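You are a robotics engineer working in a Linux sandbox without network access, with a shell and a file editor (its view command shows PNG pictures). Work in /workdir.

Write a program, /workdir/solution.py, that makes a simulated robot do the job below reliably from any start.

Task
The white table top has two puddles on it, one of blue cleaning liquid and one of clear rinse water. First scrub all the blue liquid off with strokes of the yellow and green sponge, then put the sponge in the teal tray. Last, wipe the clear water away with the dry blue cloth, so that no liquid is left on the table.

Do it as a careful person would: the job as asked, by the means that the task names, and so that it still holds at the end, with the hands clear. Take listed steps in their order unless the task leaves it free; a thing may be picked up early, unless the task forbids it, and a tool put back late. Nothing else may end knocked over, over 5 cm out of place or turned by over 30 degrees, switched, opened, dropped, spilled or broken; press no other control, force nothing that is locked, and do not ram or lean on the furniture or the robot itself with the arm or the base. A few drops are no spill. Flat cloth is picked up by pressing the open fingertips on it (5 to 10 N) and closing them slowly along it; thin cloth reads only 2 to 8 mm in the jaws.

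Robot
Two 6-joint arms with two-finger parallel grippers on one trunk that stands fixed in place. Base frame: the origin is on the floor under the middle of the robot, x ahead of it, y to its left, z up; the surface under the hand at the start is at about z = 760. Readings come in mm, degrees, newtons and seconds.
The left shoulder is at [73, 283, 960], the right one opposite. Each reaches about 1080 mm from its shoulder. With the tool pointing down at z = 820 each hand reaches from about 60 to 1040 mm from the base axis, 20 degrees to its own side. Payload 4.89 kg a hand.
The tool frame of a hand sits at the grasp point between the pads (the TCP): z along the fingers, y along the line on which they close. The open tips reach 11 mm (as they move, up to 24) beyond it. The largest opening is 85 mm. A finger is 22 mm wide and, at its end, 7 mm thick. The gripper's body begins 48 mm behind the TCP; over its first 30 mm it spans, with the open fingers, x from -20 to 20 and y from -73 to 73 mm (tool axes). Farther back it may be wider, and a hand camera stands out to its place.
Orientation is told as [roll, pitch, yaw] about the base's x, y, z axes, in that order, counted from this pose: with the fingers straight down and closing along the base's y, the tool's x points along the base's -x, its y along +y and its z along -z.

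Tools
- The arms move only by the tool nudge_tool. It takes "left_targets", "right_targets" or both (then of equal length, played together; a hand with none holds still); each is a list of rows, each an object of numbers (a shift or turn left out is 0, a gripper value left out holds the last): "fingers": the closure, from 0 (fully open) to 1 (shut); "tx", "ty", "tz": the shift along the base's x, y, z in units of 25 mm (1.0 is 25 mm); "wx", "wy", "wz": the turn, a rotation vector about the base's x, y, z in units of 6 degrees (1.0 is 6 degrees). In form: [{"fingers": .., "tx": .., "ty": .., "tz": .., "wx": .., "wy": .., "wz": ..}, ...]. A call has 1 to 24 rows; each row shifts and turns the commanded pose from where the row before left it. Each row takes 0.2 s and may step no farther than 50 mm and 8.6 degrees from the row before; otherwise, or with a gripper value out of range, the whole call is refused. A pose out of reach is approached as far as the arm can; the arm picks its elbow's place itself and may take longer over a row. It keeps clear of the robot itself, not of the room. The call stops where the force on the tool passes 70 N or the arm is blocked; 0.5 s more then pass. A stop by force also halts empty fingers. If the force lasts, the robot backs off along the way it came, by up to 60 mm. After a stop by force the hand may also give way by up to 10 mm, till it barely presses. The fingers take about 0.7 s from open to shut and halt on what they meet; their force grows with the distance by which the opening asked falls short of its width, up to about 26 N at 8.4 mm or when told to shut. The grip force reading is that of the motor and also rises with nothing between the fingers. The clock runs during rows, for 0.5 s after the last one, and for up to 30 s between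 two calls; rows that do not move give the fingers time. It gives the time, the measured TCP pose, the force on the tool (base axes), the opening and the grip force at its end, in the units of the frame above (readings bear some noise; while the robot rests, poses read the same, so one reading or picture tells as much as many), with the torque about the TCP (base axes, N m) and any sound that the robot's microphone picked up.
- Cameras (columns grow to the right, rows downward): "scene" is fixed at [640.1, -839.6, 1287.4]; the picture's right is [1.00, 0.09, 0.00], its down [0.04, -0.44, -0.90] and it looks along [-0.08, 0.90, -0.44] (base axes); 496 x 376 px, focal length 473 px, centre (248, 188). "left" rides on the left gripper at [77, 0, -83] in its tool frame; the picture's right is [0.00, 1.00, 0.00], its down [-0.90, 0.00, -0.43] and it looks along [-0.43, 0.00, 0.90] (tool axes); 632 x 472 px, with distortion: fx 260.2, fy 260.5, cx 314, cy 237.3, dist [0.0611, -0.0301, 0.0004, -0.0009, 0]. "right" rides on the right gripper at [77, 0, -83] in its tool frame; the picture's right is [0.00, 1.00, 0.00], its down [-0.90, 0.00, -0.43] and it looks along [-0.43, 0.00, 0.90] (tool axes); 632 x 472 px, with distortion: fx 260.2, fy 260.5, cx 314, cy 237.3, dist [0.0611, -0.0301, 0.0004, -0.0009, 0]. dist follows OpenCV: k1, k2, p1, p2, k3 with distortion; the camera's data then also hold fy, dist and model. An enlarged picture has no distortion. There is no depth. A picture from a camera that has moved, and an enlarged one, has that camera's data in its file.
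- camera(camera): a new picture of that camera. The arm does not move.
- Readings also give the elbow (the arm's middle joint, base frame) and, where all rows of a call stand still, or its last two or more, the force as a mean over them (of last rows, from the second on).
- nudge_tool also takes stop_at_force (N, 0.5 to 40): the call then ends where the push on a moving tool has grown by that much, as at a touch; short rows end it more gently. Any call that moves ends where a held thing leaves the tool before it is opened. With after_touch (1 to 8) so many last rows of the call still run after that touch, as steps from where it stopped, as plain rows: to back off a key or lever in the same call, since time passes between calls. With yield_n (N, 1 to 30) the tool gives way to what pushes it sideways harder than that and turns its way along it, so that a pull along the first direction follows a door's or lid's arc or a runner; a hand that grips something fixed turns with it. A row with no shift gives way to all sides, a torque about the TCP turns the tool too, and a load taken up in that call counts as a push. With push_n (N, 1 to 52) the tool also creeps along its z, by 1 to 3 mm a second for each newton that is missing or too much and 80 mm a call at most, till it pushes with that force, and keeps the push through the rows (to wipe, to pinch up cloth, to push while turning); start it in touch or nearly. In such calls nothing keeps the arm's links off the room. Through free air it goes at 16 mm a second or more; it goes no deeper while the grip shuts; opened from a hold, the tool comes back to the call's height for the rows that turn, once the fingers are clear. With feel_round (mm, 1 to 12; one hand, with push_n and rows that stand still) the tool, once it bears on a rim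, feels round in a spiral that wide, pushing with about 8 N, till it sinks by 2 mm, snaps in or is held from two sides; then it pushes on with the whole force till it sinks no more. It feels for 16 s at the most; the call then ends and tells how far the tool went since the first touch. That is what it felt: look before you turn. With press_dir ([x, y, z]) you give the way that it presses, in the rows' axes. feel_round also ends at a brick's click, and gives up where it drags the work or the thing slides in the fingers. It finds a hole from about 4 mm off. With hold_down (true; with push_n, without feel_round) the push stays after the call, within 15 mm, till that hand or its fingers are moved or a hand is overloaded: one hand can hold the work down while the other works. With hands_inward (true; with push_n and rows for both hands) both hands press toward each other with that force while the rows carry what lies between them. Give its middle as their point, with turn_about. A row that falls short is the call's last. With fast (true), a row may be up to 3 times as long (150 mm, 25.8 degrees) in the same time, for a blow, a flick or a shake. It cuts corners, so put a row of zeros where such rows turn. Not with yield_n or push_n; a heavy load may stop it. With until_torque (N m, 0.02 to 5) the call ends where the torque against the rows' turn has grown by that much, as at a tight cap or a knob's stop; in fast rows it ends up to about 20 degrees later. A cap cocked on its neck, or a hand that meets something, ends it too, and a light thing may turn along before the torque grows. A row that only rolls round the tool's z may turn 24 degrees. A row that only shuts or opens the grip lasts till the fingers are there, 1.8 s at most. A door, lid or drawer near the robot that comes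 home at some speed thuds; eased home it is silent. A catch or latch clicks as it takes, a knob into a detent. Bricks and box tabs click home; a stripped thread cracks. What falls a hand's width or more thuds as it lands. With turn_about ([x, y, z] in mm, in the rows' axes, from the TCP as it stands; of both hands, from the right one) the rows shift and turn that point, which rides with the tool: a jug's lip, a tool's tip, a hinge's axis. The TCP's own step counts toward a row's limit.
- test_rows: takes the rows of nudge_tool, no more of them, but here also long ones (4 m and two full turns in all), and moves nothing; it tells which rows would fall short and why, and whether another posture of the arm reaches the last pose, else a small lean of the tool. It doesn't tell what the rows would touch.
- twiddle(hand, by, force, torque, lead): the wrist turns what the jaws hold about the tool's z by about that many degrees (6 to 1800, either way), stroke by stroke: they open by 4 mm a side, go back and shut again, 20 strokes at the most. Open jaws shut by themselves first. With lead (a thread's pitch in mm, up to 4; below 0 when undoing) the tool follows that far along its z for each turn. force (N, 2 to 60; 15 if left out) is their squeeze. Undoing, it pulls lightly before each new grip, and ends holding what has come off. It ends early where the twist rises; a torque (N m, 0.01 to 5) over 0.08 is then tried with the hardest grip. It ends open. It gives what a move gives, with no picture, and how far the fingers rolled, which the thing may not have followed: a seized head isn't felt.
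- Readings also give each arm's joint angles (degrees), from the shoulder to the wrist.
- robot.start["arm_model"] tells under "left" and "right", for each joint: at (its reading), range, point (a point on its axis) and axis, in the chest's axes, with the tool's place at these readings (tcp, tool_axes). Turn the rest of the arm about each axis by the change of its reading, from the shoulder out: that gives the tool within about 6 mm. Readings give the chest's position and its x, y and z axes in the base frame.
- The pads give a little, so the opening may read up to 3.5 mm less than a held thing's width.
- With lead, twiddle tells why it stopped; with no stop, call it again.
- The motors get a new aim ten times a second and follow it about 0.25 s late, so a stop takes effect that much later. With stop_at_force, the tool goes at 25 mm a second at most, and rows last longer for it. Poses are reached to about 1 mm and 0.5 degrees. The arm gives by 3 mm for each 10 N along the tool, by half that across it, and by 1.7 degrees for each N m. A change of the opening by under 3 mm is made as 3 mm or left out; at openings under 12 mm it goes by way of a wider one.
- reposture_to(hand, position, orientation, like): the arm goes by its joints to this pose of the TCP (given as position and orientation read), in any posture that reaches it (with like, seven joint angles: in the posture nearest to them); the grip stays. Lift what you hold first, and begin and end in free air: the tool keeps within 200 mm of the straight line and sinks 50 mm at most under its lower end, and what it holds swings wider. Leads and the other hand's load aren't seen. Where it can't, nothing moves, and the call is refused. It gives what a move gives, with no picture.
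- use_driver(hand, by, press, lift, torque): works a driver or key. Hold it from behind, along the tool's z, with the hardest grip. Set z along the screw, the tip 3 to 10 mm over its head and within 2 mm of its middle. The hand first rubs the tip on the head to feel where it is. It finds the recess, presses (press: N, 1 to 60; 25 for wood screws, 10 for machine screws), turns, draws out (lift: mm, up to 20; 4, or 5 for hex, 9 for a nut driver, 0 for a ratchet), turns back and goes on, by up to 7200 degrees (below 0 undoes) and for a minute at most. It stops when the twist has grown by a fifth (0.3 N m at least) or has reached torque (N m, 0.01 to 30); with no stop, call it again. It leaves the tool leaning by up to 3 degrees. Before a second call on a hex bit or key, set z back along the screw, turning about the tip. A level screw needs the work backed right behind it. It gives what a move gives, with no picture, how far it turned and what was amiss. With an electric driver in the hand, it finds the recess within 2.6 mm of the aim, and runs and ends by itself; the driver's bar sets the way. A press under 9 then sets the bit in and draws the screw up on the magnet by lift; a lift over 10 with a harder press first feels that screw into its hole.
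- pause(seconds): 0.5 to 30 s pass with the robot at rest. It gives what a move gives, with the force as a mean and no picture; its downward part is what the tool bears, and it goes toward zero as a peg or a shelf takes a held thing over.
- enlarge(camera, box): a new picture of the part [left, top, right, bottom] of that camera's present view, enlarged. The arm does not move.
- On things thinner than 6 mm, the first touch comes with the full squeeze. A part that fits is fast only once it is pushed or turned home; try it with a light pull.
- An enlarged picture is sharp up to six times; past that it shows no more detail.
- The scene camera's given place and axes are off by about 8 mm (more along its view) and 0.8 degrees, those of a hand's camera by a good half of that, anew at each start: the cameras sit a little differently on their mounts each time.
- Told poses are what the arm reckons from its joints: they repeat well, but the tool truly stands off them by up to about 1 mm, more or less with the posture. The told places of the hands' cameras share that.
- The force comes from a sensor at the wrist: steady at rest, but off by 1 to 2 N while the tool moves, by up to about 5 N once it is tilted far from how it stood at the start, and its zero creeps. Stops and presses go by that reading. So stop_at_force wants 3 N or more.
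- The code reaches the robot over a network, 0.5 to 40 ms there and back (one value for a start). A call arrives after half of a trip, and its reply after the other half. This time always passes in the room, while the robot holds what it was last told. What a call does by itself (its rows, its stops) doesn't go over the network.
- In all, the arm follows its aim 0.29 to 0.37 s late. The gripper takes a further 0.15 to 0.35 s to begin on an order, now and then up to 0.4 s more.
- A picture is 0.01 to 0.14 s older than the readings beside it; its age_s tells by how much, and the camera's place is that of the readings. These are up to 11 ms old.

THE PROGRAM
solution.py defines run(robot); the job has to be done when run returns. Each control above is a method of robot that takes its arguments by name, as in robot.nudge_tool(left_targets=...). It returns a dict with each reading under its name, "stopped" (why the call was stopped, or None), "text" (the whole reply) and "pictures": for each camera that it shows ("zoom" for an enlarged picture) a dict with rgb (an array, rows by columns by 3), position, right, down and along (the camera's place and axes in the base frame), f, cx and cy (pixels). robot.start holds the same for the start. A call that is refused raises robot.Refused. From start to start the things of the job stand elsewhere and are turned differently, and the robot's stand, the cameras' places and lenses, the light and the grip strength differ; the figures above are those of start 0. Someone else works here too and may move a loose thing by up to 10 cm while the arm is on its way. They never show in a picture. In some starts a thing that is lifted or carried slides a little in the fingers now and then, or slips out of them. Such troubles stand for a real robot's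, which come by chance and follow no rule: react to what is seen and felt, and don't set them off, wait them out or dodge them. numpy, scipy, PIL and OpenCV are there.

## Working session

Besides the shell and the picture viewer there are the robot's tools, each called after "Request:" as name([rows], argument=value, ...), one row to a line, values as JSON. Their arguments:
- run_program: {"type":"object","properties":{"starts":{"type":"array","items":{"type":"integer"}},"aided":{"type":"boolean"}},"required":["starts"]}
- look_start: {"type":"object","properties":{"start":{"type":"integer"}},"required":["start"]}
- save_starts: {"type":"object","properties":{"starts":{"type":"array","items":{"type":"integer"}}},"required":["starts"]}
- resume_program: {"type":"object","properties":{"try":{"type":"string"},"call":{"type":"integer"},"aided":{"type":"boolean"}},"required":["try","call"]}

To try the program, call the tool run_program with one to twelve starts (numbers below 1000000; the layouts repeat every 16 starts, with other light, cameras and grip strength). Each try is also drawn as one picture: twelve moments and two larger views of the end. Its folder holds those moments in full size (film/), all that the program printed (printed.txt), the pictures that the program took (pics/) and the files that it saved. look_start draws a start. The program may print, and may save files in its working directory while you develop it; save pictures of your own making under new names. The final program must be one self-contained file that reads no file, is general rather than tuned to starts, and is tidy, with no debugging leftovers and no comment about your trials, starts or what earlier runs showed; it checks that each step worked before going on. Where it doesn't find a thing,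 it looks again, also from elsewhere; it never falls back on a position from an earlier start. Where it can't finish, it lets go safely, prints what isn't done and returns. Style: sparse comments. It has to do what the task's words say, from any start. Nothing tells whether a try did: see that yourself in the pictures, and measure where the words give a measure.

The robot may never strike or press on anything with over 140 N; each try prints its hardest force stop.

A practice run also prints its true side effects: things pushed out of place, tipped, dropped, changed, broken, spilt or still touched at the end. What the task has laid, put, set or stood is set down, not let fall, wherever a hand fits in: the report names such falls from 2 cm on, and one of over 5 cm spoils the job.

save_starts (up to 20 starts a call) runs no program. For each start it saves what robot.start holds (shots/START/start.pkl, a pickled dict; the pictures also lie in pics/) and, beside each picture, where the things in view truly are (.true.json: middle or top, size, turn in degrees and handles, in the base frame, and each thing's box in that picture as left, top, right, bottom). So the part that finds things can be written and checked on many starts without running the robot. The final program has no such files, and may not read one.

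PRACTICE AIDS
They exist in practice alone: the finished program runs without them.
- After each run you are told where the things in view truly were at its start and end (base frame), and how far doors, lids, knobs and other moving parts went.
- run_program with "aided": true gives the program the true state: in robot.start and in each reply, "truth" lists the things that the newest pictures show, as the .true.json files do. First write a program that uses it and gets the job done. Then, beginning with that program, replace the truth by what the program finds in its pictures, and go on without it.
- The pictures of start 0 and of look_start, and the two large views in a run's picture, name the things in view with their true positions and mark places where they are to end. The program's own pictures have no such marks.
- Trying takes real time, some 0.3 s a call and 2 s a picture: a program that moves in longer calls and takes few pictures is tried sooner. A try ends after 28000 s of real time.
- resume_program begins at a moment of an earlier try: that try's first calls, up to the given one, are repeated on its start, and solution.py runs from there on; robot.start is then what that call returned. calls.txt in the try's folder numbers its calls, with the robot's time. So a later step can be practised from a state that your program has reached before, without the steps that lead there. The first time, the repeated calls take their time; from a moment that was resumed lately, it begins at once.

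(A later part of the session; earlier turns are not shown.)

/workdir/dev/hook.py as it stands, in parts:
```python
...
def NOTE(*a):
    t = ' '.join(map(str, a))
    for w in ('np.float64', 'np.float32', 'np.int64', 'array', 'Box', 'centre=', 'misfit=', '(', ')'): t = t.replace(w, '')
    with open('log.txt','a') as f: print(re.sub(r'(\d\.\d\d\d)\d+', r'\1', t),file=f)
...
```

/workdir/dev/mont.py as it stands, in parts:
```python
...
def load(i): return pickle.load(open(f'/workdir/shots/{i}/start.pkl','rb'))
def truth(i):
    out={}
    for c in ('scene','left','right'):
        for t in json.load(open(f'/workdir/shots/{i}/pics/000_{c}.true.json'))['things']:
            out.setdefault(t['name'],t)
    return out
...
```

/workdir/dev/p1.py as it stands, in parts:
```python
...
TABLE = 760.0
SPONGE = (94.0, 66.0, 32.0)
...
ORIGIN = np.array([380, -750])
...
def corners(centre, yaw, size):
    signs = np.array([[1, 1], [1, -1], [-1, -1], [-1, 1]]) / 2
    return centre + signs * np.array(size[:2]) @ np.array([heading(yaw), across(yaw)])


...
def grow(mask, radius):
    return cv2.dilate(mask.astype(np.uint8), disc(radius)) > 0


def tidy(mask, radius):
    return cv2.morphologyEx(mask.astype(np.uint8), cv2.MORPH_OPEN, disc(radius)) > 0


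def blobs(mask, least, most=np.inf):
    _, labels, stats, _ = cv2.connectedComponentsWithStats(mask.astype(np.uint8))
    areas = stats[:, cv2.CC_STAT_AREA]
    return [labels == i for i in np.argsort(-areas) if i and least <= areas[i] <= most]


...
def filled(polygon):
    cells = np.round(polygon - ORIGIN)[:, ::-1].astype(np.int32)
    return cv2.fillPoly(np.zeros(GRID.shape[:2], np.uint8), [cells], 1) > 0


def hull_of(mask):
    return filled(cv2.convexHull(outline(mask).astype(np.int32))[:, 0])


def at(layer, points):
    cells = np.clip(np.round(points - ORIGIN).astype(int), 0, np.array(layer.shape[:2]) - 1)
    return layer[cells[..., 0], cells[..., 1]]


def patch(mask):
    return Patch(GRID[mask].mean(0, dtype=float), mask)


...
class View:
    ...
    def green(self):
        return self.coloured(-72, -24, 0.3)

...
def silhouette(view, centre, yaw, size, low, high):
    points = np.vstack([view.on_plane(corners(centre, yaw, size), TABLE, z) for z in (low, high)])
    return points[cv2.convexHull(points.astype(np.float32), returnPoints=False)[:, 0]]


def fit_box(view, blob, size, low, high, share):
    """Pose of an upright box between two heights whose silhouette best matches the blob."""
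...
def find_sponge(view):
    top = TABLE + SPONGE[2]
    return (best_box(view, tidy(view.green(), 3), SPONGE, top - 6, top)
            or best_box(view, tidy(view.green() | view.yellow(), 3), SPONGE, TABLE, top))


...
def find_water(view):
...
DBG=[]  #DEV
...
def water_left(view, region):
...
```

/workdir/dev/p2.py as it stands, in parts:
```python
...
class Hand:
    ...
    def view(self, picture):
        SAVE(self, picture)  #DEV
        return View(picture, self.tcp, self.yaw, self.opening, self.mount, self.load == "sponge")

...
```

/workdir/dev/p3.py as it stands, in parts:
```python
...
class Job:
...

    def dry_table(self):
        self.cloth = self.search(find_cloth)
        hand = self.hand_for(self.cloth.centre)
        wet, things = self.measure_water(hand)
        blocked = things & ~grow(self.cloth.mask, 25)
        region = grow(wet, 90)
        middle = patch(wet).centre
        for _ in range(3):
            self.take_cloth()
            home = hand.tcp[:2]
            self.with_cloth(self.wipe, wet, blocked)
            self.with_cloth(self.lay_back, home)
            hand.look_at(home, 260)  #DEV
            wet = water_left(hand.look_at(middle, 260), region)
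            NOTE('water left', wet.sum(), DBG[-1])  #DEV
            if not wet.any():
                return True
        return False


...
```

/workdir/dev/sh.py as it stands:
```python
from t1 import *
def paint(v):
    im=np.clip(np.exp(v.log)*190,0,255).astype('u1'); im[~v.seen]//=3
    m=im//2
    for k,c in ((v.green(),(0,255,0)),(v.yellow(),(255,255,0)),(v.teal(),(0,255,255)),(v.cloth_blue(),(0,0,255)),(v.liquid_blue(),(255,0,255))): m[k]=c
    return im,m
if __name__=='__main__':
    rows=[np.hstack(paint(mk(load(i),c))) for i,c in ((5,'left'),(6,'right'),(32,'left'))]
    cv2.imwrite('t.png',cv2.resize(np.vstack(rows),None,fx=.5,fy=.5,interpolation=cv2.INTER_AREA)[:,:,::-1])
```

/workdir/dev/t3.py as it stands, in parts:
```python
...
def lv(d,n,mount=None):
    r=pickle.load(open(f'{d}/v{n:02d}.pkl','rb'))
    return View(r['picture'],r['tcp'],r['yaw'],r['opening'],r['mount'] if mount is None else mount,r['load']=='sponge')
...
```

```bash
cd /workdir/runs; free -m; nproc; cat /sys/fs/cgroup/memory.max /sys/fs/cgroup/memory.peak /sys/fs/cgroup/memory.events 2>/dev/null; df -h /workdir | tail -1; ls -d 011*; for d in 011_start9 011_start13 011_start1 011_start3; do echo == $d; ls $d | tr '\n' ' '; cat $d/printed.txt; tail -2 $d/log.txt | cut -c1-160; done; cd ../dev; cat > g4.py <<'EOF'
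from t3 import *
import resource
def rss(): return resource.getrusage(resource.RUSAGE_SELF).ru_maxrss//1024
print(rss()); V=[]
for n in range(1,8):
    t=time.process_time(); V.append(lv('../runs/011_start0',n)); print(n,rss(),round(time.process_time()-t,2))
for f in (find_blue,find_sponge,find_tray,find_cloth,find_water):
    t=time.process_time(); f(V[0]); print(f.__name__,rss(),round(time.process_time()-t,2))
EOF
python3 g4.py
```

```text
               total        used        free      shared  buff/cache   available
Mem:            3984         343        3646          13         214        3640
Swap:              0           0           0
2
/dev/vda        252G  2.3G   79G   3% /
011_start0
011_start1
011_start10
011_start11
011_start12
011_start13
011_start3
011_start5
011_start6
011_start7
011_start8
011_start9
== 011_start9
calls.txt film film.png log.txt pics printed.txt solution.py v01.pkl v02.pkl v03.pkl v04.pkl v05.pkl v06.pkl v07.pkl v08.pkl v09.pkl v10.pkl v11.pkl v12.pkl v13.pkl v14.pkl v15.pkl   47.0 rise      r n=4 p=[598.8, -93.0, 836.1] yaw=68.2 F=[0.6, 0.2, -0.5] w=46.4 g=4.4   
  50.1 go        r n=11 p=[580.1, -251.0, 838.2] yaw=0.0 F=[0.5, 0.3, -0.3] w=45.6 g=5.4   
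== 011_start13
calls.txt film film.png log.txt pics printed.txt solution.py v01.pkl v02.pkl v03.pkl v04.pkl v05.pkl v06.pkl v07.pkl v08.pkl v09.pkl v10.pkl v11.pkl   37.4 lower     r n=7 p=[579.8, -252.0, 798.0] yaw=0.3 F=[0.0, 0.4, 1.8] w=48.5 g=5.5 {'stop_at_force': 4} stopped in row 7 right hand: the force on the tool c
  41.4 stroke    r n=17 p=[579.4, -454.1, 792.8] yaw=0.3 F=[-0.2, 3.2, 5.9] w=48.8 g=6.2 {'push_n': 6}  
== 011_start1
log.txt pics printed.txt solution.py v01.pkl v02.pkl v03.pkl v04.pkl v05.pkl v06.pkl v07.pkl v08.pkl v09.pkl v10.pkl v11.pkl   31.6 lower     r n=8 p=[760.0, -299.9, 794.2] yaw=-87.6 F=[-0.3, -0.2, 0.4] w=85.2 g=0.0 {'stop_at_force': 4}  
   view 11 right ['look', 'take_sponge', 'with_sponge', 'clean_blue']
== 011_start3
log.txt pics printed.txt solution.py v01.pkl v02.pkl v03.pkl v04.pkl v05.pkl v06.pkl v07.pkl v08.pkl v09.pkl v10.pkl v11.pkl v12.pkl   30.6 lower     r n=7 p=[634.2, -180.1, 794.2] yaw=17.9 F=[0.4, -0.1, 0.2] w=85.2 g=0.0 {'stop_at_force': 4}  
   view 12 right ['look', 'take_sponge', 'with_sponge', 'clean_blue']
131
1 171 0.18
2 208 0.17
3 245 0.19
4 282 0.2
5 319 0.24
6 356 0.28
7 393 0.23
find_blue 395 0.06
find_sponge 396 0.09
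find_tray 396 0.09
find_cloth 396 0.01
find_water 398 0.25
```

```bash
dmesg 2>/dev/null | grep -i -E "out of memory|oom-kill" | cut -c1-170 | tail -8; cd /workdir/runs; for i in 0 6 7 9 10 11; do echo == $i; grep -h -E "^tray|stowed|blue left|^water|^cloth|stands|LOST|sound|reach" 011_start$i/log.txt | cut -c1-170; done; cut -c1-130 011_start9/log.txt | sed -n '12,60p'
```

```text
== 0
blue left 0
tray [709.116, 157.954], yaw=-83.721, 0.271 was [709.199, 157.690], yaw=-83.830, 0.417 slide -2.0
   stands 1644 0.74
stowed [709.984, 155.885], yaw=-84.330, 2.695 [708.598, 157.791], yaw=-83.756, 0.304
water [651.311, 347.927], 4037 0.048, 4037, [651.311, 347.927]
water [508.577 , -39.976], 1329 0.053, 1329, [508.577 , -39.976]
water None 0.020, 3660, [703.408, -80.967]
water [652.156, 349.276], 4068 0.055, 4068, [652.156, 349.276]
cloth [903.160 325.843 ] 31373 1.0
water left 0 [59, 0.074, 0.004]
== 6
blue left 0
tray [498.365, -24.274], yaw=8.477, 0.286 was [498.812, -23.999], yaw=8.367, 0.412 slide -1.0
   stands 2236 0.77
stowed [501.684, -21.249], yaw=11.160, 3.326 [497.958, -23.798], yaw=8.376, 0.362
water [550.054, 348.683], 4370 0.053, 4370, [550.054, 348.683]
water [552.567, 344.293], 4654 0.049, 4654, [552.567, 344.293]
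cloth [803.233 322.453] 34666 1.0
water left 0 [484, 0.075, 0.002, 40, 0.068, -0.001, 31, 0.065, 0.001, 30, 0.065, 0.0]
== 7
blue left 0
tray [648.834,   5.091], yaw=55.771, 0.343 was [647.926,   4.830], yaw=56.183, 0.270 slide -2.0
   stands 1464 0.62
stowed [653.839,   6.781], yaw=56.167, 0.998 [647.734,   4.654], yaw=56.080, 0.275
water [595.502, 348.471], 4420 0.061, 4420, [595.502, 348.471]
water [598.544, 345.386], 4474 0.060, 4474, [598.544, 345.386]
cloth [845.403 322.583] 35849 1.0
water left 0 [187, 0.068, 0.005]
== 9
== 10
blue left 0
tray [614.443,   6.764], yaw=39.265, 0.242 was [614.873,   6.590 ], yaw=39.458, 0.357 slide -2.0
   stands 1759 0.77
stowed [615.836,  12.386], yaw=41.801, 2.354 [614.328,   6.650 ], yaw=39.421, 0.333
water [593.710, 347.717], 4149 0.067, 4149, [593.710, 347.717]
water [593.994, 348.372 ], 4112 0.066, 4112, [593.994, 348.372 ]
cloth [845.305 324.579] 32600 1.0
water left 0 [163, 0.066, 0.005]
== 11
blue left 0
tray [608.546, -17.816], yaw=-81.390, 0.288 was [608.580 , -18.291], yaw=-81.398, 0.307 slide -3.0
   stands 1704 0.71
stowed [608.711, -18.380], yaw=-82.374, 3.161 [608.341, -18.211], yaw=-81.299, 0.287
water [551.764, 302.122], 4469 0.059, 4469, [551.764, 302.122]
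water None 0.021, 4858, [552.975, 301.832]
water [549.944, 308.661], 4562 0.056, 4562, [549.944, 308.661]
cloth [803.056 276.419] 35676 1.0
water left 0 [484, 0.072, 0.005]
  13.7 go        r n=9 p=[626.9, -376.6, 950.2] yaw=-59.8 F=[0.4, 0.4, 0.1] w=85.2 g=0.1   
   view 7 right ['look', 'look_at', 'measure_puddle', 'clean_blue']
  18.9 go        r n=12 p=[591.3, 47.5, 929.7] yaw=0.1 F=[0.1, -0.4, -0.1] w=85.2 g=0.2   
   view 8 right ['look', 'look_at', 'tour', 'locate']
  23.3 go        r n=17 p=[943.7, -451.8, 930.1] yaw=0.1 F=[0.3, 0.1, -0.3] w=85.2 g=0.1   
   view 9 right ['look', 'look_at', 'tour', 'locate']
  25.2 go        r n=4 p=[916.7, -451.0, 1020.4] yaw=-0.3 F=[0.3, -0.2, -0.1] w=85.2 g=0.0   
   view 10 right ['look', 'look_at', 'tour', 'locate']
  27.8 go        r n=7 p=[922.1, -438.7, 999.5] yaw=45.1 F=[0.1, -0.1, 0.1] w=85.2 g=0.1   
   view 11 right ['look', 'look_at', 'tour', 'locate']
  31.7 go        r n=13 p=[922.6, -462.6, 999.9] yaw=-45.0 F=[0.5, 0.4, -0.6] w=85.2 g=0.1   
   view 12 right ['look', 'look_at', 'tour', 'locate']
  35.2 go        r n=12 p=[579.9, -230.9, 1019.2] yaw=-0.2 F=[0.7, 0.0, -0.3] w=85.2 g=0.1   
   view 13 right ['look', 'tour', 'locate', 'take_sponge']
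  39.3 go        r n=15 p=[598.4, -92.2, 835.6] yaw=68.2 F=[0.1, 0.4, 0.1] w=85.2 g=0.0   
   view 14 right ['look', 'take_sponge', 'with_sponge', 'clean_blue']
  40.9 go        r n=3 p=[598.4, -93.1, 822.2] yaw=68.2 F=[0.6, 0.1, 0.3] w=85.2 g=0.1   
  43.2 lower     r n=8 p=[598.7, -93.0, 794.2] yaw=68.2 F=[0.3, 0.2, -0.2] w=85.2 g=0.1 {'stop_at_force': 4}  
   view 15 right ['look', 'take_sponge', 'with_sponge', 'clean_blue']
  45.6 set_openi r n=3 p=[598.8, -92.9, 796.1] yaw=68.2 F=[0.5, -0.1, 4.0] w=46.8 g=6.4   
  47.0 rise      r n=4 p=[598.8, -93.0, 836.1] yaw=68.2 F=[0.6, 0.2, -0.5] w=46.4 g=4.4   
  50.1 go        r n=11 p=[580.1, -251.0, 838.2] yaw=0.0 F=[0.5, 0.3, -0.3] w=45.6 g=5.4   
```

```bash
cd /workdir/dev; cat > g5.py <<'EOF'
from t3 import *
from sh import paint
rows=[]
def crop(v,c,r=110):
    im,m=paint(v); c=(np.array(c)-ORIGIN).astype(int)
    h=cv2.applyColorMap(np.clip((v.hue+90)*2.2,0,255).astype('u1'),cv2.COLORMAP_TURBO)[:,:,::-1]*(v.tint>0.2)[...,None]
    pad=lambda z: np.pad(z,((200,200),(200,200),(0,0)))[c[0]+200-r:c[0]+200+r,c[1]+200-r:c[1]+200+r]
    return np.vstack([pad(im),pad(m),pad(h.astype('u1'))])
for n in range(1,8):
    v=lv('../runs/011_start9',n); p1.DBG.clear(); s=find_sponge(v); print(n,s,p1.DBG)
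    if s and s.centre[0]>800: rows.append(crop(v,s.centre))
for i in (0,6,7,10,11):
    d=f'../runs/011_start{i}'
    for f in sorted(glob.glob(d+'/v*.pkl')):
        r=pickle.load(open(f,'rb'))
        if r['by'][1]=='stow_sponge':
            v=lv(d,int(f[-6:-4])); s=find_sponge(v); rows.append(crop(v,s.centre))
            top=filled(silhouette(v,s.centre,s.yaw,(76,50),791,792))
            print(i,'hue',np.percentile(v.hue[top],[1,10,50,90,99]).round(),'tint',np.percentile(v.tint[top],[1,50,99]).round(2))
cv2.imwrite('t.png',np.hstack(rows)[:,:,::-1])
EOF
python3 g5.py | sed -e 's/np.float64//g; s/array//g' | cut -c1-330
```

```text
1 Box(centre=([601.08017842, -95.66285258]), yaw=(67.89076857530557), misfit=(0.517385145363143)) [('box', ([601.1, -95.7,  67.9,  -2.5]), (0.52), (1.0), (0.88)), ('box', ([ 805.2, -687.3,  136.4,  -25.6]), (3.2), (0.93), (0.25))]
2 Box(centre=([591.37520958, -88.98009355]), yaw=(67.2947101287522), misfit=(0.440102617911236)) [('box', ([591.4, -89. ,  67.3,  -3.6]), (0.44), (0.89), (0.87))]
3 None [('box', ([ 601. , -101.9,   68.1,   -3.8]), (0.59), (0.59), (0.85)), ('box', ([601.8, -99.1,  71.5,  -2.9]), (0.8), (0.63), (0.9))]
4 None [('box', ([600.1, -96.7,  69.2,  -0. ]), (1.09), (0.17), (0.94))]
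5 Box(centre=([1003.48159388, -453.65297926]), yaw=(-0.9269060319906401), misfit=(2.411676207657523)) [('box', ([ 1.0035e+03, -4.5370e+02, -9.0000e-01, -5.2000e+00]), (2.41), (0.97), (0.83))]
6 Box(centre=([601.51714418, -99.23103496]), yaw=(68.46622515901055), misfit=(0.5457732717443076)) [('box', ([601.5, -99.2,  68.5,  -2.8]), (0.55), (1.0), (0.87)), ('box', ([ 825.6, -682.7,   28. ,  -11.7]), (2.33), (0.34), (0.59))]
7 None []
0 hue [-39. -38. -37. -36. -36.] tint [0.53 0.66 0.74]
6 hue [-38. -37. -37. -36. -35.] tint [0.53 0.65 0.73]
7 hue [-37. -36. -35. -35. -34.] tint [0.53 0.65 0.73]
10 hue [-36. -35. -34. -33. -32.] tint [0.53 0.65 0.73]
11 hue [-38. -37. -36. -35. -35.] tint [0.56 0.68 0.75]
```

View /workdir/dev/t.png

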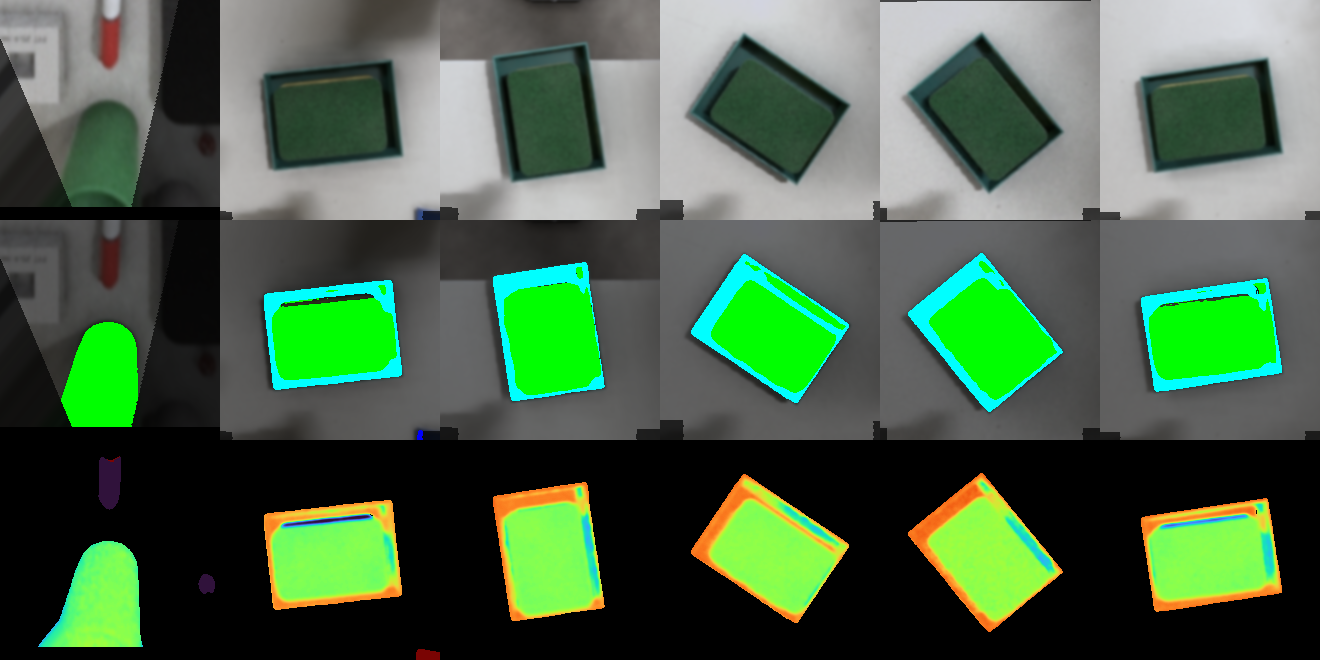

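```bash
cd /workdir/dev; cat > g6.py <<'EOF'
from t3 import *
import itertools
def views():
    for d in sorted(glob.glob('../runs/008_*')+glob.glob('../runs/011_*')+glob.glob('../runs/009_start[24]')):
        i=int(d.split('start')[1])
        for f in sorted(glob.glob(d+'/v*.pkl')):
            try: r=pickle.load(open(f,'rb'))
            except Exception: continue
            if r['load'] is None: yield i,d,int(f[-6:-4]),r
if __name__=='__main__':
  tr=[];fa=[];intray=[]
  for i,d,n,r in views():
    if r['side']=='left' and n>2: continue
    v=lv(d,n); T=truth(i); top=TABLE+32
    g=tidy(v.green(),3)
    for blob in blobs(g,1300,25000)[:4]:
        res=[]
        for m in (blob,tidy(blob&(v.light>0.7*np.median(v.light[blob])),4)):
            b=blobs(m,1300)[:1]; p1.DBG.clear()
            if b: fit_box(v,hull_of(b[0])&v.seen,SPONGE,top-6,top,0.7)
            if p1.DBG: res.append(p1.DBG[0])
        if not res or res[0][3]<0.7: continue
        x=res[0][1]; row=[q for k in res for q in (k[2],k[1][3],k[4])]
        if len(row)<6: row+=[9,9,9]
        if np.linalg.norm(x[:2]-T['sponge']['centre'][:2])<30: tr.append(row)
        elif np.linalg.norm(x[:2]-T['printed tray']['centre'][:2])<20 and n>15: intray.append(row)
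        elif abs(x[3])<8 and res[0][2]<4: fa.append((d[8:],n,x[:2].round(),np.round(row,1)))
  print(len(tr)); print(np.percentile(tr,[0,2,50,98,100],axis=0).round(2)); print(np.round(intray,1))
  for f in fa: print(f)
EOF
python3 g6.py; cat > g7.py <<'EOF'
from g6 import *
for i,d,n,r in views():
    if r['side']!='left' or n<3: continue
    T=truth(i); c=np.array(T['microfibre cloth']['centre'][:2])-[898,325]+[650,348]
    if np.linalg.norm(r['tcp'][:2]-c)>160: continue
    v=lv(d,n); p1.DBG.clear(); region=grow(filled(corners(c,0,(65,85))),90)
    w=water_left(v,region); a=p1.DBG[-1]; p1.DBG.clear(); f=find_water(v)
    print(d[8:],n,r['by'][2][:7],round(r['tcp'][2]),int(w.sum()),[(s,round(float(x),3),round(float(y),3)) for s,x,y in a[:4]],round(float(p1.DBG[0][0]),3),bool(f))
EOF
python3 g7.py
```

```text
145
[[  0.36  -6.6    0.74   0.37 -20.8    0.43]
 [  0.44  -5.41   0.8    0.45 -15.03   0.44]
 [  0.56  -2.4    0.9    0.64  -2.6    0.89]
 [  0.94  -0.59   0.97   3.38  -0.9    0.96]
 [  4.28   1.4    1.21   5.54  -0.5    0.97]]
[[ 2.1  0.4  1.1  0.6 -0.2  1. ]
 [ 2.1  0.4  1.   0.6 -0.2  1. ]
 [ 2.7  1.9  1.1  0.5 -0.9  1. ]
 [ 2.8  2.   1.1  0.6 -1.   1. ]
 [ 2.7 -0.4  1.   0.7 -0.7  1. ]
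 [ 2.8 -0.3  1.1  0.7 -0.7  1. ]
 [ 2.4  1.9  1.1  0.6 -0.8  1. ]
 [ 2.4  2.   1.1  0.6 -0.8  1. ]
 [ 3.2  0.2  1.1  0.6 -0.4  1. ]
 [ 3.2  0.2  1.1  0.6 -0.4  1. ]
 [ 3.3  3.1  1.1  0.8 -1.2  0.9]
 [ 3.2  3.3  1.1  0.7 -1.2  0.9]
 [ 1.   0.1  1.   0.7 -1.3  1. ]
 [ 1.  -0.1  1.   0.8 -1.3  1. ]]
('008_start28', 2, array([1004., -501.]), array([ 1.7, -5.7,  0.8,  1.9, -6.3,  0.8]))
('008_start62', 2, array([1002., -505.]), array([ 1.8, -4.2,  0.8,  1.9, -5.3,  0.8]))
('009_start2', 5, array([1001., -461.]), array([ 2.2, -3.5,  0.9,  2. , -4.2,  0.9]))
('011_start10', 5, array([1005., -463.]), array([ 1.4, -7.8,  0.8,  1.8, -8.8,  0.7]))
('011_start12', 5, array([1002., -506.]), array([ 2. , -4.3,  0.8,  2. , -4.8,  0.8]))
('011_start13', 5, array([1000., -456.]), array([ 2.2, -2.7,  0.9,  2.1, -3.7,  0.9]))
('011_start3', 5, array([1000., -406.]), array([ 2.4, -2.3,  0.9,  2. , -3.2,  0.9]))
('011_start7', 5, array([1001., -460.]), array([ 2. , -3.9,  0.8,  1.7, -5.2,  0.8]))
('011_start8', 5, array([1004., -501.]), array([ 1.8, -5.9,  0.8,  2. , -6.1,  0.8]))
('011_start9', 5, array([1004., -454.]), array([ 2.4, -5.2,  0.8,  2.8, -5.7,  0.8]))
008_start16 8 <module 1020 1256 [(772, 0.104, -0.021), (484, 0.073, -0.024), (222, 0.097, 0.009)] 0.06 True
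008_start16 9 run 910 76 [(1518, 0.091, 0.008), (858, 0.079, 0.008), (692, 0.077, 0.01), (83, 0.064, -0.001)] 0.043 True
008_start22 8 <module 1019 405 [(405, 0.075, -0.008), (302, 0.086, -0.001), (279, 0.081, 0.0)] 0.05 True
008_start22 9 run 911 0 [(1428, 0.089, 0.003), (1019, 0.082, 0.004), (1017, 0.083, 0.004)] 0.038 True
008_start28 8 <module 1019 1318 [(1001, 0.073, -0.016), (376, 0.072, 0.006), (280, 0.089, -0.013), (46, 0.065, -0.001)] 0.056 True
008_start28 9 run 910 119 [(1800, 0.096, 0.002), (922, 0.094, 0.004), (496, 0.101, 0.007), (119, 0.084, -0.02)] 0.042 True
008_start38 8 <module 1020 279 [(279, 0.069, -0.023)] 0.044 False
008_start38 9 run 910 62 [(1357, 0.075, -0.002), (854, 0.072, -0.004), (760, 0.074, 0.003), (62, 0.078, -0.021)] 0.044 True
008_start48 8 <module 1020 1238 [(753, 0.101, -0.014), (485, 0.072, -0.019), (236, 0.107, 0.003)] 0.06 True
008_start48 9 run 910 283 [(1701, 0.081, 0.003), (806, 0.076, 0.005), (451, 0.069, 0.006), (226, 0.066, -0.01)] 0.042 True
008_start5 8 <module 1020 926 [(345, 0.091, -0.02), (239, 0.069, -0.005), (218, 0.084, -0.024), (193, 0.07, -0.023)] 0.051 True
008_start5 9 run 910 103 [(1926, 0.107, -0.004), (953, 0.092, 0.001), (654, 0.097, 0.002), (103, 0.077, -0.025)] 0.043 True
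008_start6 8 <module 1020 398 [(398, 0.077, -0.009), (280, 0.089, 0.001), (256, 0.077, 0.002)] 0.05 True
008_start6 9 run 910 41 [(1685, 0.1, 0.006), (1171, 0.087, 0.005), (1109, 0.091, 0.003), (41, 0.071, -0.016)] 0.036 True
008_start62 8 <module 1019 870 [(870, 0.077, -0.012), (460, 0.079, 0.003), (224, 0.087, 0.004)] 0.057 True
008_start62 9 run 911 103 [(2062, 0.096, 0.003), (980, 0.094, 0.006), (616, 0.095, 0.009), (103, 0.078, -0.016)] 0.035 False
009_start2 21 measure 1020 1324 [(768, 0.105, -0.024), (468, 0.081, -0.029), (88, 0.078, -0.018)] 0.064 True
009_start2 22 measure 1020 1119 [(1189, 0.087, 0.007), (580, 0.084, -0.013), (336, 0.104, -0.022), (308, 0.072, 0.003)] 0.064 True
009_start2 26 dry_tab 1019 0 [(49, 0.063, 0.005)] 0.019 False
009_start2 27 dry_tab 960 0 [(773, 0.071, 0.005), (668, 0.076, 0.003), (582, 0.072, 0.006), (148, 0.068, 0.0)] 0.036 False
009_start4 22 measure 1020 1374 [(734, 0.101, -0.018), (479, 0.072, -0.019), (182, 0.075, 0.0), (125, 0.08, -0.018)] 0.064 True
009_start4 26 dry_tab 1020 0 [(137, 0.066, 0.004)] 0.023 False
009_start4 27 dry_tab 960 0 [(511, 0.07, 0.009), (491, 0.068, 0.006), (450, 0.071, 0.007), (179, 0.073, 0.002)] 0.044 True
011_start0 19 measure 1020 297 [(365, 0.085, -0.001), (297, 0.074, -0.01), (272, 0.088, -0.001), (196, 0.077, 0.003)] 0.048 True
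011_start0 20 measure 1020 0 [(1944, 0.109, 0.005), (465, 0.084, 0.006), (232, 0.071, 0.014), (212, 0.079, 0.011)] 0.054 True
011_start0 22 measure 1020 68 [(251, 0.141, 0.009), (191, 0.066, 0.002), (178, 0.081, 0.003), (147, 0.069, -0.0)] 0.056 True
011_start0 26 dry_tab 1020 0 [(59, 0.074, 0.004)] 0.022 False
011_start10 19 measure 1020 1424 [(916, 0.11, -0.02), (508, 0.085, -0.027)] 0.067 True
011_start10 20 measure 1020 587 [(1871, 0.087, 0.0), (462, 0.103, -0.02), (225, 0.089, 0.002), (125, 0.096, -0.021)] 0.066 True
011_start10 24 dry_tab 1020 0 [(163, 0.066, 0.005)] 0.016 False
011_start11 19 measure 1020 1093 [(493, 0.071, -0.025), (293, 0.084, -0.016), (272, 0.087, -0.013), (35, 0.062, -0.012)] 0.059 True
011_start11 20 measure 1020 0 [(685, 0.084, 0.005), (507, 0.075, 0.003), (207, 0.066, 0.01)] 0.023 False
011_start11 25 dry_tab 1019 0 [(484, 0.072, 0.005)] 0.013 False
011_start6 19 measure 1020 504 [(504, 0.091, -0.006), (328, 0.081, 0.001), (295, 0.09, -0.002), (38, 0.069, 0.003)] 0.053 True
011_start6 20 measure 1021 886 [(789, 0.094, 0.003), (621, 0.104, -0.007), (308, 0.072, 0.001), (265, 0.07, -0.017)] 0.049 True
011_start6 24 dry_tab 1020 0 [(484, 0.075, 0.002), (40, 0.068, -0.001), (31, 0.065, 0.001), (30, 0.065, 0.0)] 0.02 False
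011_start7 19 measure 1020 439 [(748, 0.1, -0.004), (439, 0.078, -0.016), (59, 0.076, 0.003)] 0.062 True
011_start7 20 measure 1019 1079 [(1351, 0.103, 0.006), (607, 0.079, -0.009), (444, 0.073, 0.004), (318, 0.101, -0.007)] 0.061 True
011_start7 24 dry_tab 1020 0 [(187, 0.068, 0.005)] 0.017 False
```

```bash
cd /workdir/dev; cat > g8.py <<'EOF'
from g6 import *
def cands(view):
    p1.DBG.clear(); out=[]
    orig=p1.crispest_loop; calls=[]
    def spy(*a):
        r=orig(*a); calls.append(r); return r
    p1.crispest_loop=spy; find_water(view); p1.crispest_loop=orig
    for line,c in calls[-5:]:
        b=filled(line); inner=b&~tidy(b,1)|b&grow(~b,9)&~grow(~b,2); outer=grow(b,9)&~grow(b,2)
        if inner.sum()<20: continue
        out.append((c,b.sum(),patch(b).centre,view.warmth[inner].mean()-view.warmth[outer].mean(),view.shade[inner].mean()-view.shade[outer].mean()))
    return out
def allv():
    for i,d,n,r in views():
        if r['side']=='left' and n>2: yield i,d[8:]+':%d'%n,lv(d,n),r['by'][2]!='dry_table'
    for i in range(0,76,2): yield i,'shot%d'%i,mk(load(i),'left'),True
TR=[];FA=[]
for i,name,v,wet in allv():
    c=np.array(truth(i)['microfibre cloth']['centre'][:2])-[898,325]+[650,348]
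    got=False
    for cr,a,ce,dw,ds in sorted(cands(v),key=lambda k:-k[0]):
        if wet and np.linalg.norm(ce-c)<25 and a>2500:
            if not got: TR.append((cr,a,dw,ds)); got=True
        elif cr>0.025 and a>1200 and (not wet or np.linalg.norm(ce-c)>40): FA.append((name,round(float(cr),3),int(a),ce.round().tolist(),round(float(dw),3),round(float(ds),3)))
    if wet and not got and at(v.seen,c+np.array([[40,50],[40,-50],[-40,50],[-40,-50]])).all(): print('no loop',name)
TR=np.array(TR); print(len(TR)); print(np.percentile(TR,[0,3,10,50,90,100],axis=0).round(3))
seen=set()
for f in FA:
    if (f[0],f[2]) not in seen: print(f); seen.add((f[0],f[2]))
EOF
python3 g8.py
```

```text
no loop 011_start0:21
no loop shot22
no loop shot62
68
[[ 2.00000e-02  3.76900e+03 -3.60000e-02 -1.50000e-01]
 [ 2.50000e-02  3.94313e+03 -3.30000e-02 -1.48000e-01]
 [ 3.70000e-02  4.06370e+03 -3.20000e-02 -1.41000e-01]
 [ 5.60000e-02  4.21850e+03 -2.80000e-02 -1.21000e-01]
 [ 6.60000e-02  4.42270e+03 -1.10000e-02 -1.00000e-01]
 [ 6.70000e-02  4.85900e+03  1.30000e-02 -3.70000e-02]]
('008_start22:9', 0.025, 17759, [620.0, 318.0], 0.005, -0.102)
('008_start22:10', 0.054, 1588, [1023.0, 350.0], -0.015, -0.153)
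('008_start22:10', 0.044, 2907, [1020.0, 253.0], -0.01, -0.082)
('008_start22:10', 0.041, 2704, [1019.0, 241.0], -0.009, -0.11)
('008_start28:10', 0.037, 1449, [1051.0, 189.0], -0.005, -0.11)
('008_start28:10', 0.037, 2032, [1072.0, 202.0], -0.015, -0.042)
('008_start28:10', 0.03, 1653, [896.0, 118.0], -0.001, -0.087)
('008_start38:10', 0.043, 2316, [1030.0, 259.0], -0.014, -0.039)
('008_start38:10', 0.043, 2984, [1029.0, 239.0], -0.015, -0.064)
('008_start48:10', 0.032, 1450, [949.0, 176.0], -0.003, -0.086)
('008_start5:8', 0.026, 1367, [458.0, 166.0], -0.002, -0.02)
('008_start5:9', 0.026, 7531, [731.0, 327.0], 0.0, -0.156)
('008_start6:9', 0.031, 3661, [673.0, 313.0], 0.007, -0.114)
('008_start6:10', 0.052, 1576, [1036.0, 352.0], -0.018, -0.177)
('008_start6:10', 0.045, 3182, [1035.0, 249.0], -0.013, -0.071)
('008_start6:11', 0.026, 2430, [821.0, 164.0], 0.005, -0.065)
('008_start62:8', 0.027, 2136, [693.0, 221.0], 0.004, -0.09)
('008_start62:9', 0.027, 1310, [619.0, 143.0], 0.007, -0.151)
('008_start62:9', 0.025, 1811, [653.0, 349.0], 0.007, -0.121)
('008_start62:10', 0.054, 1419, [1078.0, 309.0], -0.033, -0.08)
('008_start62:10', 0.054, 1413, [1078.0, 309.0], -0.033, -0.084)
('008_start62:10', 0.047, 1245, [901.0, 123.0], 0.001, -0.198)
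('008_start62:10', 0.046, 2119, [1073.0, 191.0], -0.012, -0.014)
('008_start62:10', 0.044, 2792, [1073.0, 210.0], -0.015, 0.032)
('009_start2:25', 0.036, 1735, [1059.0, 245.0], -0.009, -0.128)
('009_start2:27', 0.028, 2732, [886.0, 163.0], -0.002, -0.054)
('009_start4:25', 0.042, 1880, [1020.0, 293.0], -0.009, -0.109)
('009_start4:25', 0.037, 1606, [998.0, 391.0], 0.005, -0.062)
('009_start4:27', 0.038, 1220, [852.0, 213.0], -0.002, -0.103)
('011_start0:19', 0.029, 1875, [451.0, 83.0], -0.001, -0.065)
('011_start0:20', 0.054, 1329, [509.0, -40.0], 0.021, -0.111)
('011_start0:20', 0.041, 2597, [580.0, 255.0], 0.007, -0.172)
('011_start0:20', 0.033, 2048, [505.0, 234.0], 0.005, 0.015)
('011_start10:19', 0.028, 3658, [446.0, 81.0], 0.001, -0.067)
('011_start10:20', 0.027, 2802, [408.0, 240.0], 0.002, -0.086)
('011_start10:21', 0.055, 1969, [1068.0, 352.0], -0.02, -0.181)
('011_start10:21', 0.055, 1907, [1069.0, 352.0], -0.022, -0.167)
('011_start10:21', 0.045, 2400, [1071.0, 259.0], -0.013, -0.06)
('011_start11:21', 0.044, 1332, [869.0, 119.0], -0.024, -0.104)
('011_start11:21', 0.044, 1439, [869.0, 120.0], -0.024, -0.1)
('011_start11:21', 0.035, 1571, [690.0, -207.0], 0.018, -0.192)
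('011_start11:22', 0.046, 2008, [1039.0, 304.0], -0.022, -0.12)
('011_start11:22', 0.044, 2054, [1039.0, 304.0], -0.022, -0.116)
('011_start11:24', 0.044, 1233, [864.0, 116.0], -0.007, -0.118)
('011_start6:20', 0.03, 2139, [615.0, 257.0], 0.004, -0.11)
('011_start6:20', 0.025, 1275, [412.0, 226.0], 0.0, -0.061)
('011_start6:21', 0.046, 2717, [1042.0, 259.0], -0.009, -0.057)
('011_start6:21', 0.046, 2942, [1041.0, 257.0], -0.008, -0.057)
('011_start6:23', 0.042, 2466, [1016.0, 248.0], -0.005, -0.131)
('011_start7:19', 0.027, 1793, [453.0, 58.0], 0.001, -0.056)
('011_start7:20', 0.027, 2049, [594.0, 259.0], 0.004, -0.138)
('011_start7:21', 0.032, 1990, [1076.0, 264.0], -0.015, -0.067)
('011_start7:23', 0.046, 2185, [1075.0, 239.0], -0.021, -0.066)
('011_start7:23', 0.032, 1756, [1061.0, 349.0], -0.007, -0.118)
('shot0', 0.027, 1810, [447.0, 161.0], -0.003, -0.028)
('shot6', 0.027, 4222, [644.0, 121.0], 0.006, -0.091)
('shot8', 0.029, 1442, [635.0, 156.0], 0.015, -0.15)
('shot10', 0.026, 1438, [448.0, 26.0], 0.003, -0.078)
('shot22', 0.025, 1360, [600.0, 17.0], 0.007, -0.033)
('shot30', 0.029, 2793, [462.0, -206.0], 0.01, -0.034)
('shot32', 0.047, 1702, [510.0, -158.0], -0.008, -0.038)
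('shot34', 0.029, 1870, [437.0, 39.0], 0.003, -0.068)
('shot44', 0.027, 3197, [605.0, 178.0], 0.008, -0.097)
('shot46', 0.028, 1280, [925.0, 117.0], -0.016, -0.117)
('shot62', 0.031, 1491, [413.0, 81.0], -0.002, -0.048)
('shot62', 0.031, 1425, [419.0, 24.0], -0.001, -0.066)
('shot62', 0.03, 2113, [461.0, -210.0], 0.008, -0.038)
('shot64', 0.026, 1440, [466.0, 237.0], 0.001, -0.038)
('shot68', 0.027, 1769, [645.0, 217.0], 0.005, -0.129)
('shot72', 0.026, 2909, [451.0, 77.0], 0.002, -0.045)
```

```bash
cd /workdir; grep -h "cloth \[" runs/004_start4/printed.txt | cut -c1-220; cd dev; python3 - <<'EOF'
import pickle,glob,numpy as np
for i in (0,10):
  d=f'../runs/011_start{i}'
  for f in sorted(glob.glob(d+'/v*.pkl'))[-3:]:
    r=pickle.load(open(f,'rb')); T={t['name']:t for t in r['truth'] or []}; c=T.get('microfibre cloth'); print(f,r['by'][:3],c and (c['centre'],c['own_corners']))
EOF
ls ../runs/011_start10/film; python3 - <<'EOF'
import cv2,glob,numpy as np
fs=sorted(glob.glob('/workdir/runs/011_start10/film/*.png'))[-5:-1]
ims=[cv2.imread(f) for f in fs]; print(ims[0].shape)
cv2.imwrite('/workdir/dev/t.png',np.hstack(ims))
EOF
```

```text
   cloth [798.0, 376.0, 768.0] [[717.0, 448.0, 763.0], [709.0, 314.0, 763.0], [858.0, 295.0, 766.0], [879.0, 447.0, 763.0]] 797.0 0.74
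   cloth [797.0, 374.0, 776.0] [[708.0, 433.0, 764.0], [710.0, 317.0, 763.0], [858.0, 298.0, 763.0], [877.0, 441.0, 763.0]] 809.0 0.68
   cloth [566.0, 395.0, 778.0] [[523.0, 462.0, 763.0], [494.0, 318.0, 763.0], [648.0, 367.0, 764.0], [644.0, 440.0, 763.0]] 813.0 0.53
   cloth [567.0, 395.0, 769.0] [[525.0, 460.0, 763.0], [519.0, 306.0, 763.0], [658.0, 385.0, 763.0], [642.0, 457.0, 763.0]] 790.0 0.58
   cloth [792.0, 378.0, 777.0] [[695.0, 405.0, 763.0], [696.0, 349.0, 763.0], [865.0, 311.0, 764.0], [861.0, 450.0, 763.0]] 812.0 0.6
   cloth [793.0, 387.0, 769.0] [[694.0, 402.0, 763.0], [697.0, 353.0, 764.0], [867.0, 309.0, 764.0], [857.0, 468.0, 763.0]] 795.0 0.69
../runs/011_start0/v24.pkl ['look', 'take_cloth', 'dry_table'] ([898.0, 325.0, 763.0], [[811.0, 419.0, 763.0], [805.0, 243.0, 763.0], [980.0, 236.0, 764.0], [987.0, 410.0, 763.0]])
../runs/011_start0/v25.pkl ['look', 'look_at', 'dry_table'] ([895.0, 330.0, 769.0], [[799.0, 359.0, 763.0], [819.0, 253.0, 763.0], [983.0, 274.0, 764.0], [918.0, 423.0, 763.0]])
../runs/011_start0/v26.pkl ['look', 'look_at', 'dry_table'] ([895.0, 330.0, 769.0], [[799.0, 359.0, 763.0], [819.0, 253.0, 763.0], [983.0, 274.0, 764.0], [918.0, 423.0, 763.0]])
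../runs/011_start10/v22.pkl ['look', 'take_cloth', 'dry_table'] ([848.0, 325.0, 763.0], [[761.0, 419.0, 763.0], [755.0, 243.0, 763.0], [930.0, 236.0, 764.0], [937.0, 410.0, 763.0]])
../runs/011_start10/v23.pkl ['look', 'look_at', 'dry_table'] ([837.0, 332.0, 770.0], [[745.0, 327.0, 763.0], [764.0, 260.0, 763.0], [933.0, 292.0, 764.0], [838.0, 421.0, 763.0]])
../runs/011_start10/v24.pkl ['look', 'look_at', 'dry_table'] ([837.0, 332.0, 770.0], [[745.0, 327.0, 763.0], [764.0, 260.0, 763.0], [933.0, 292.0, 764.0], [838.0, 421.0, 763.0]])
00_0s.png
01_19s.png
02_34s.png
03_55s.png
04_69s.png
05_90s.png
06_101s.png
07_122s.png
08_139s.png
09_168s.png
10_187s.png
11_217s.png
(400, 640, 3)
```

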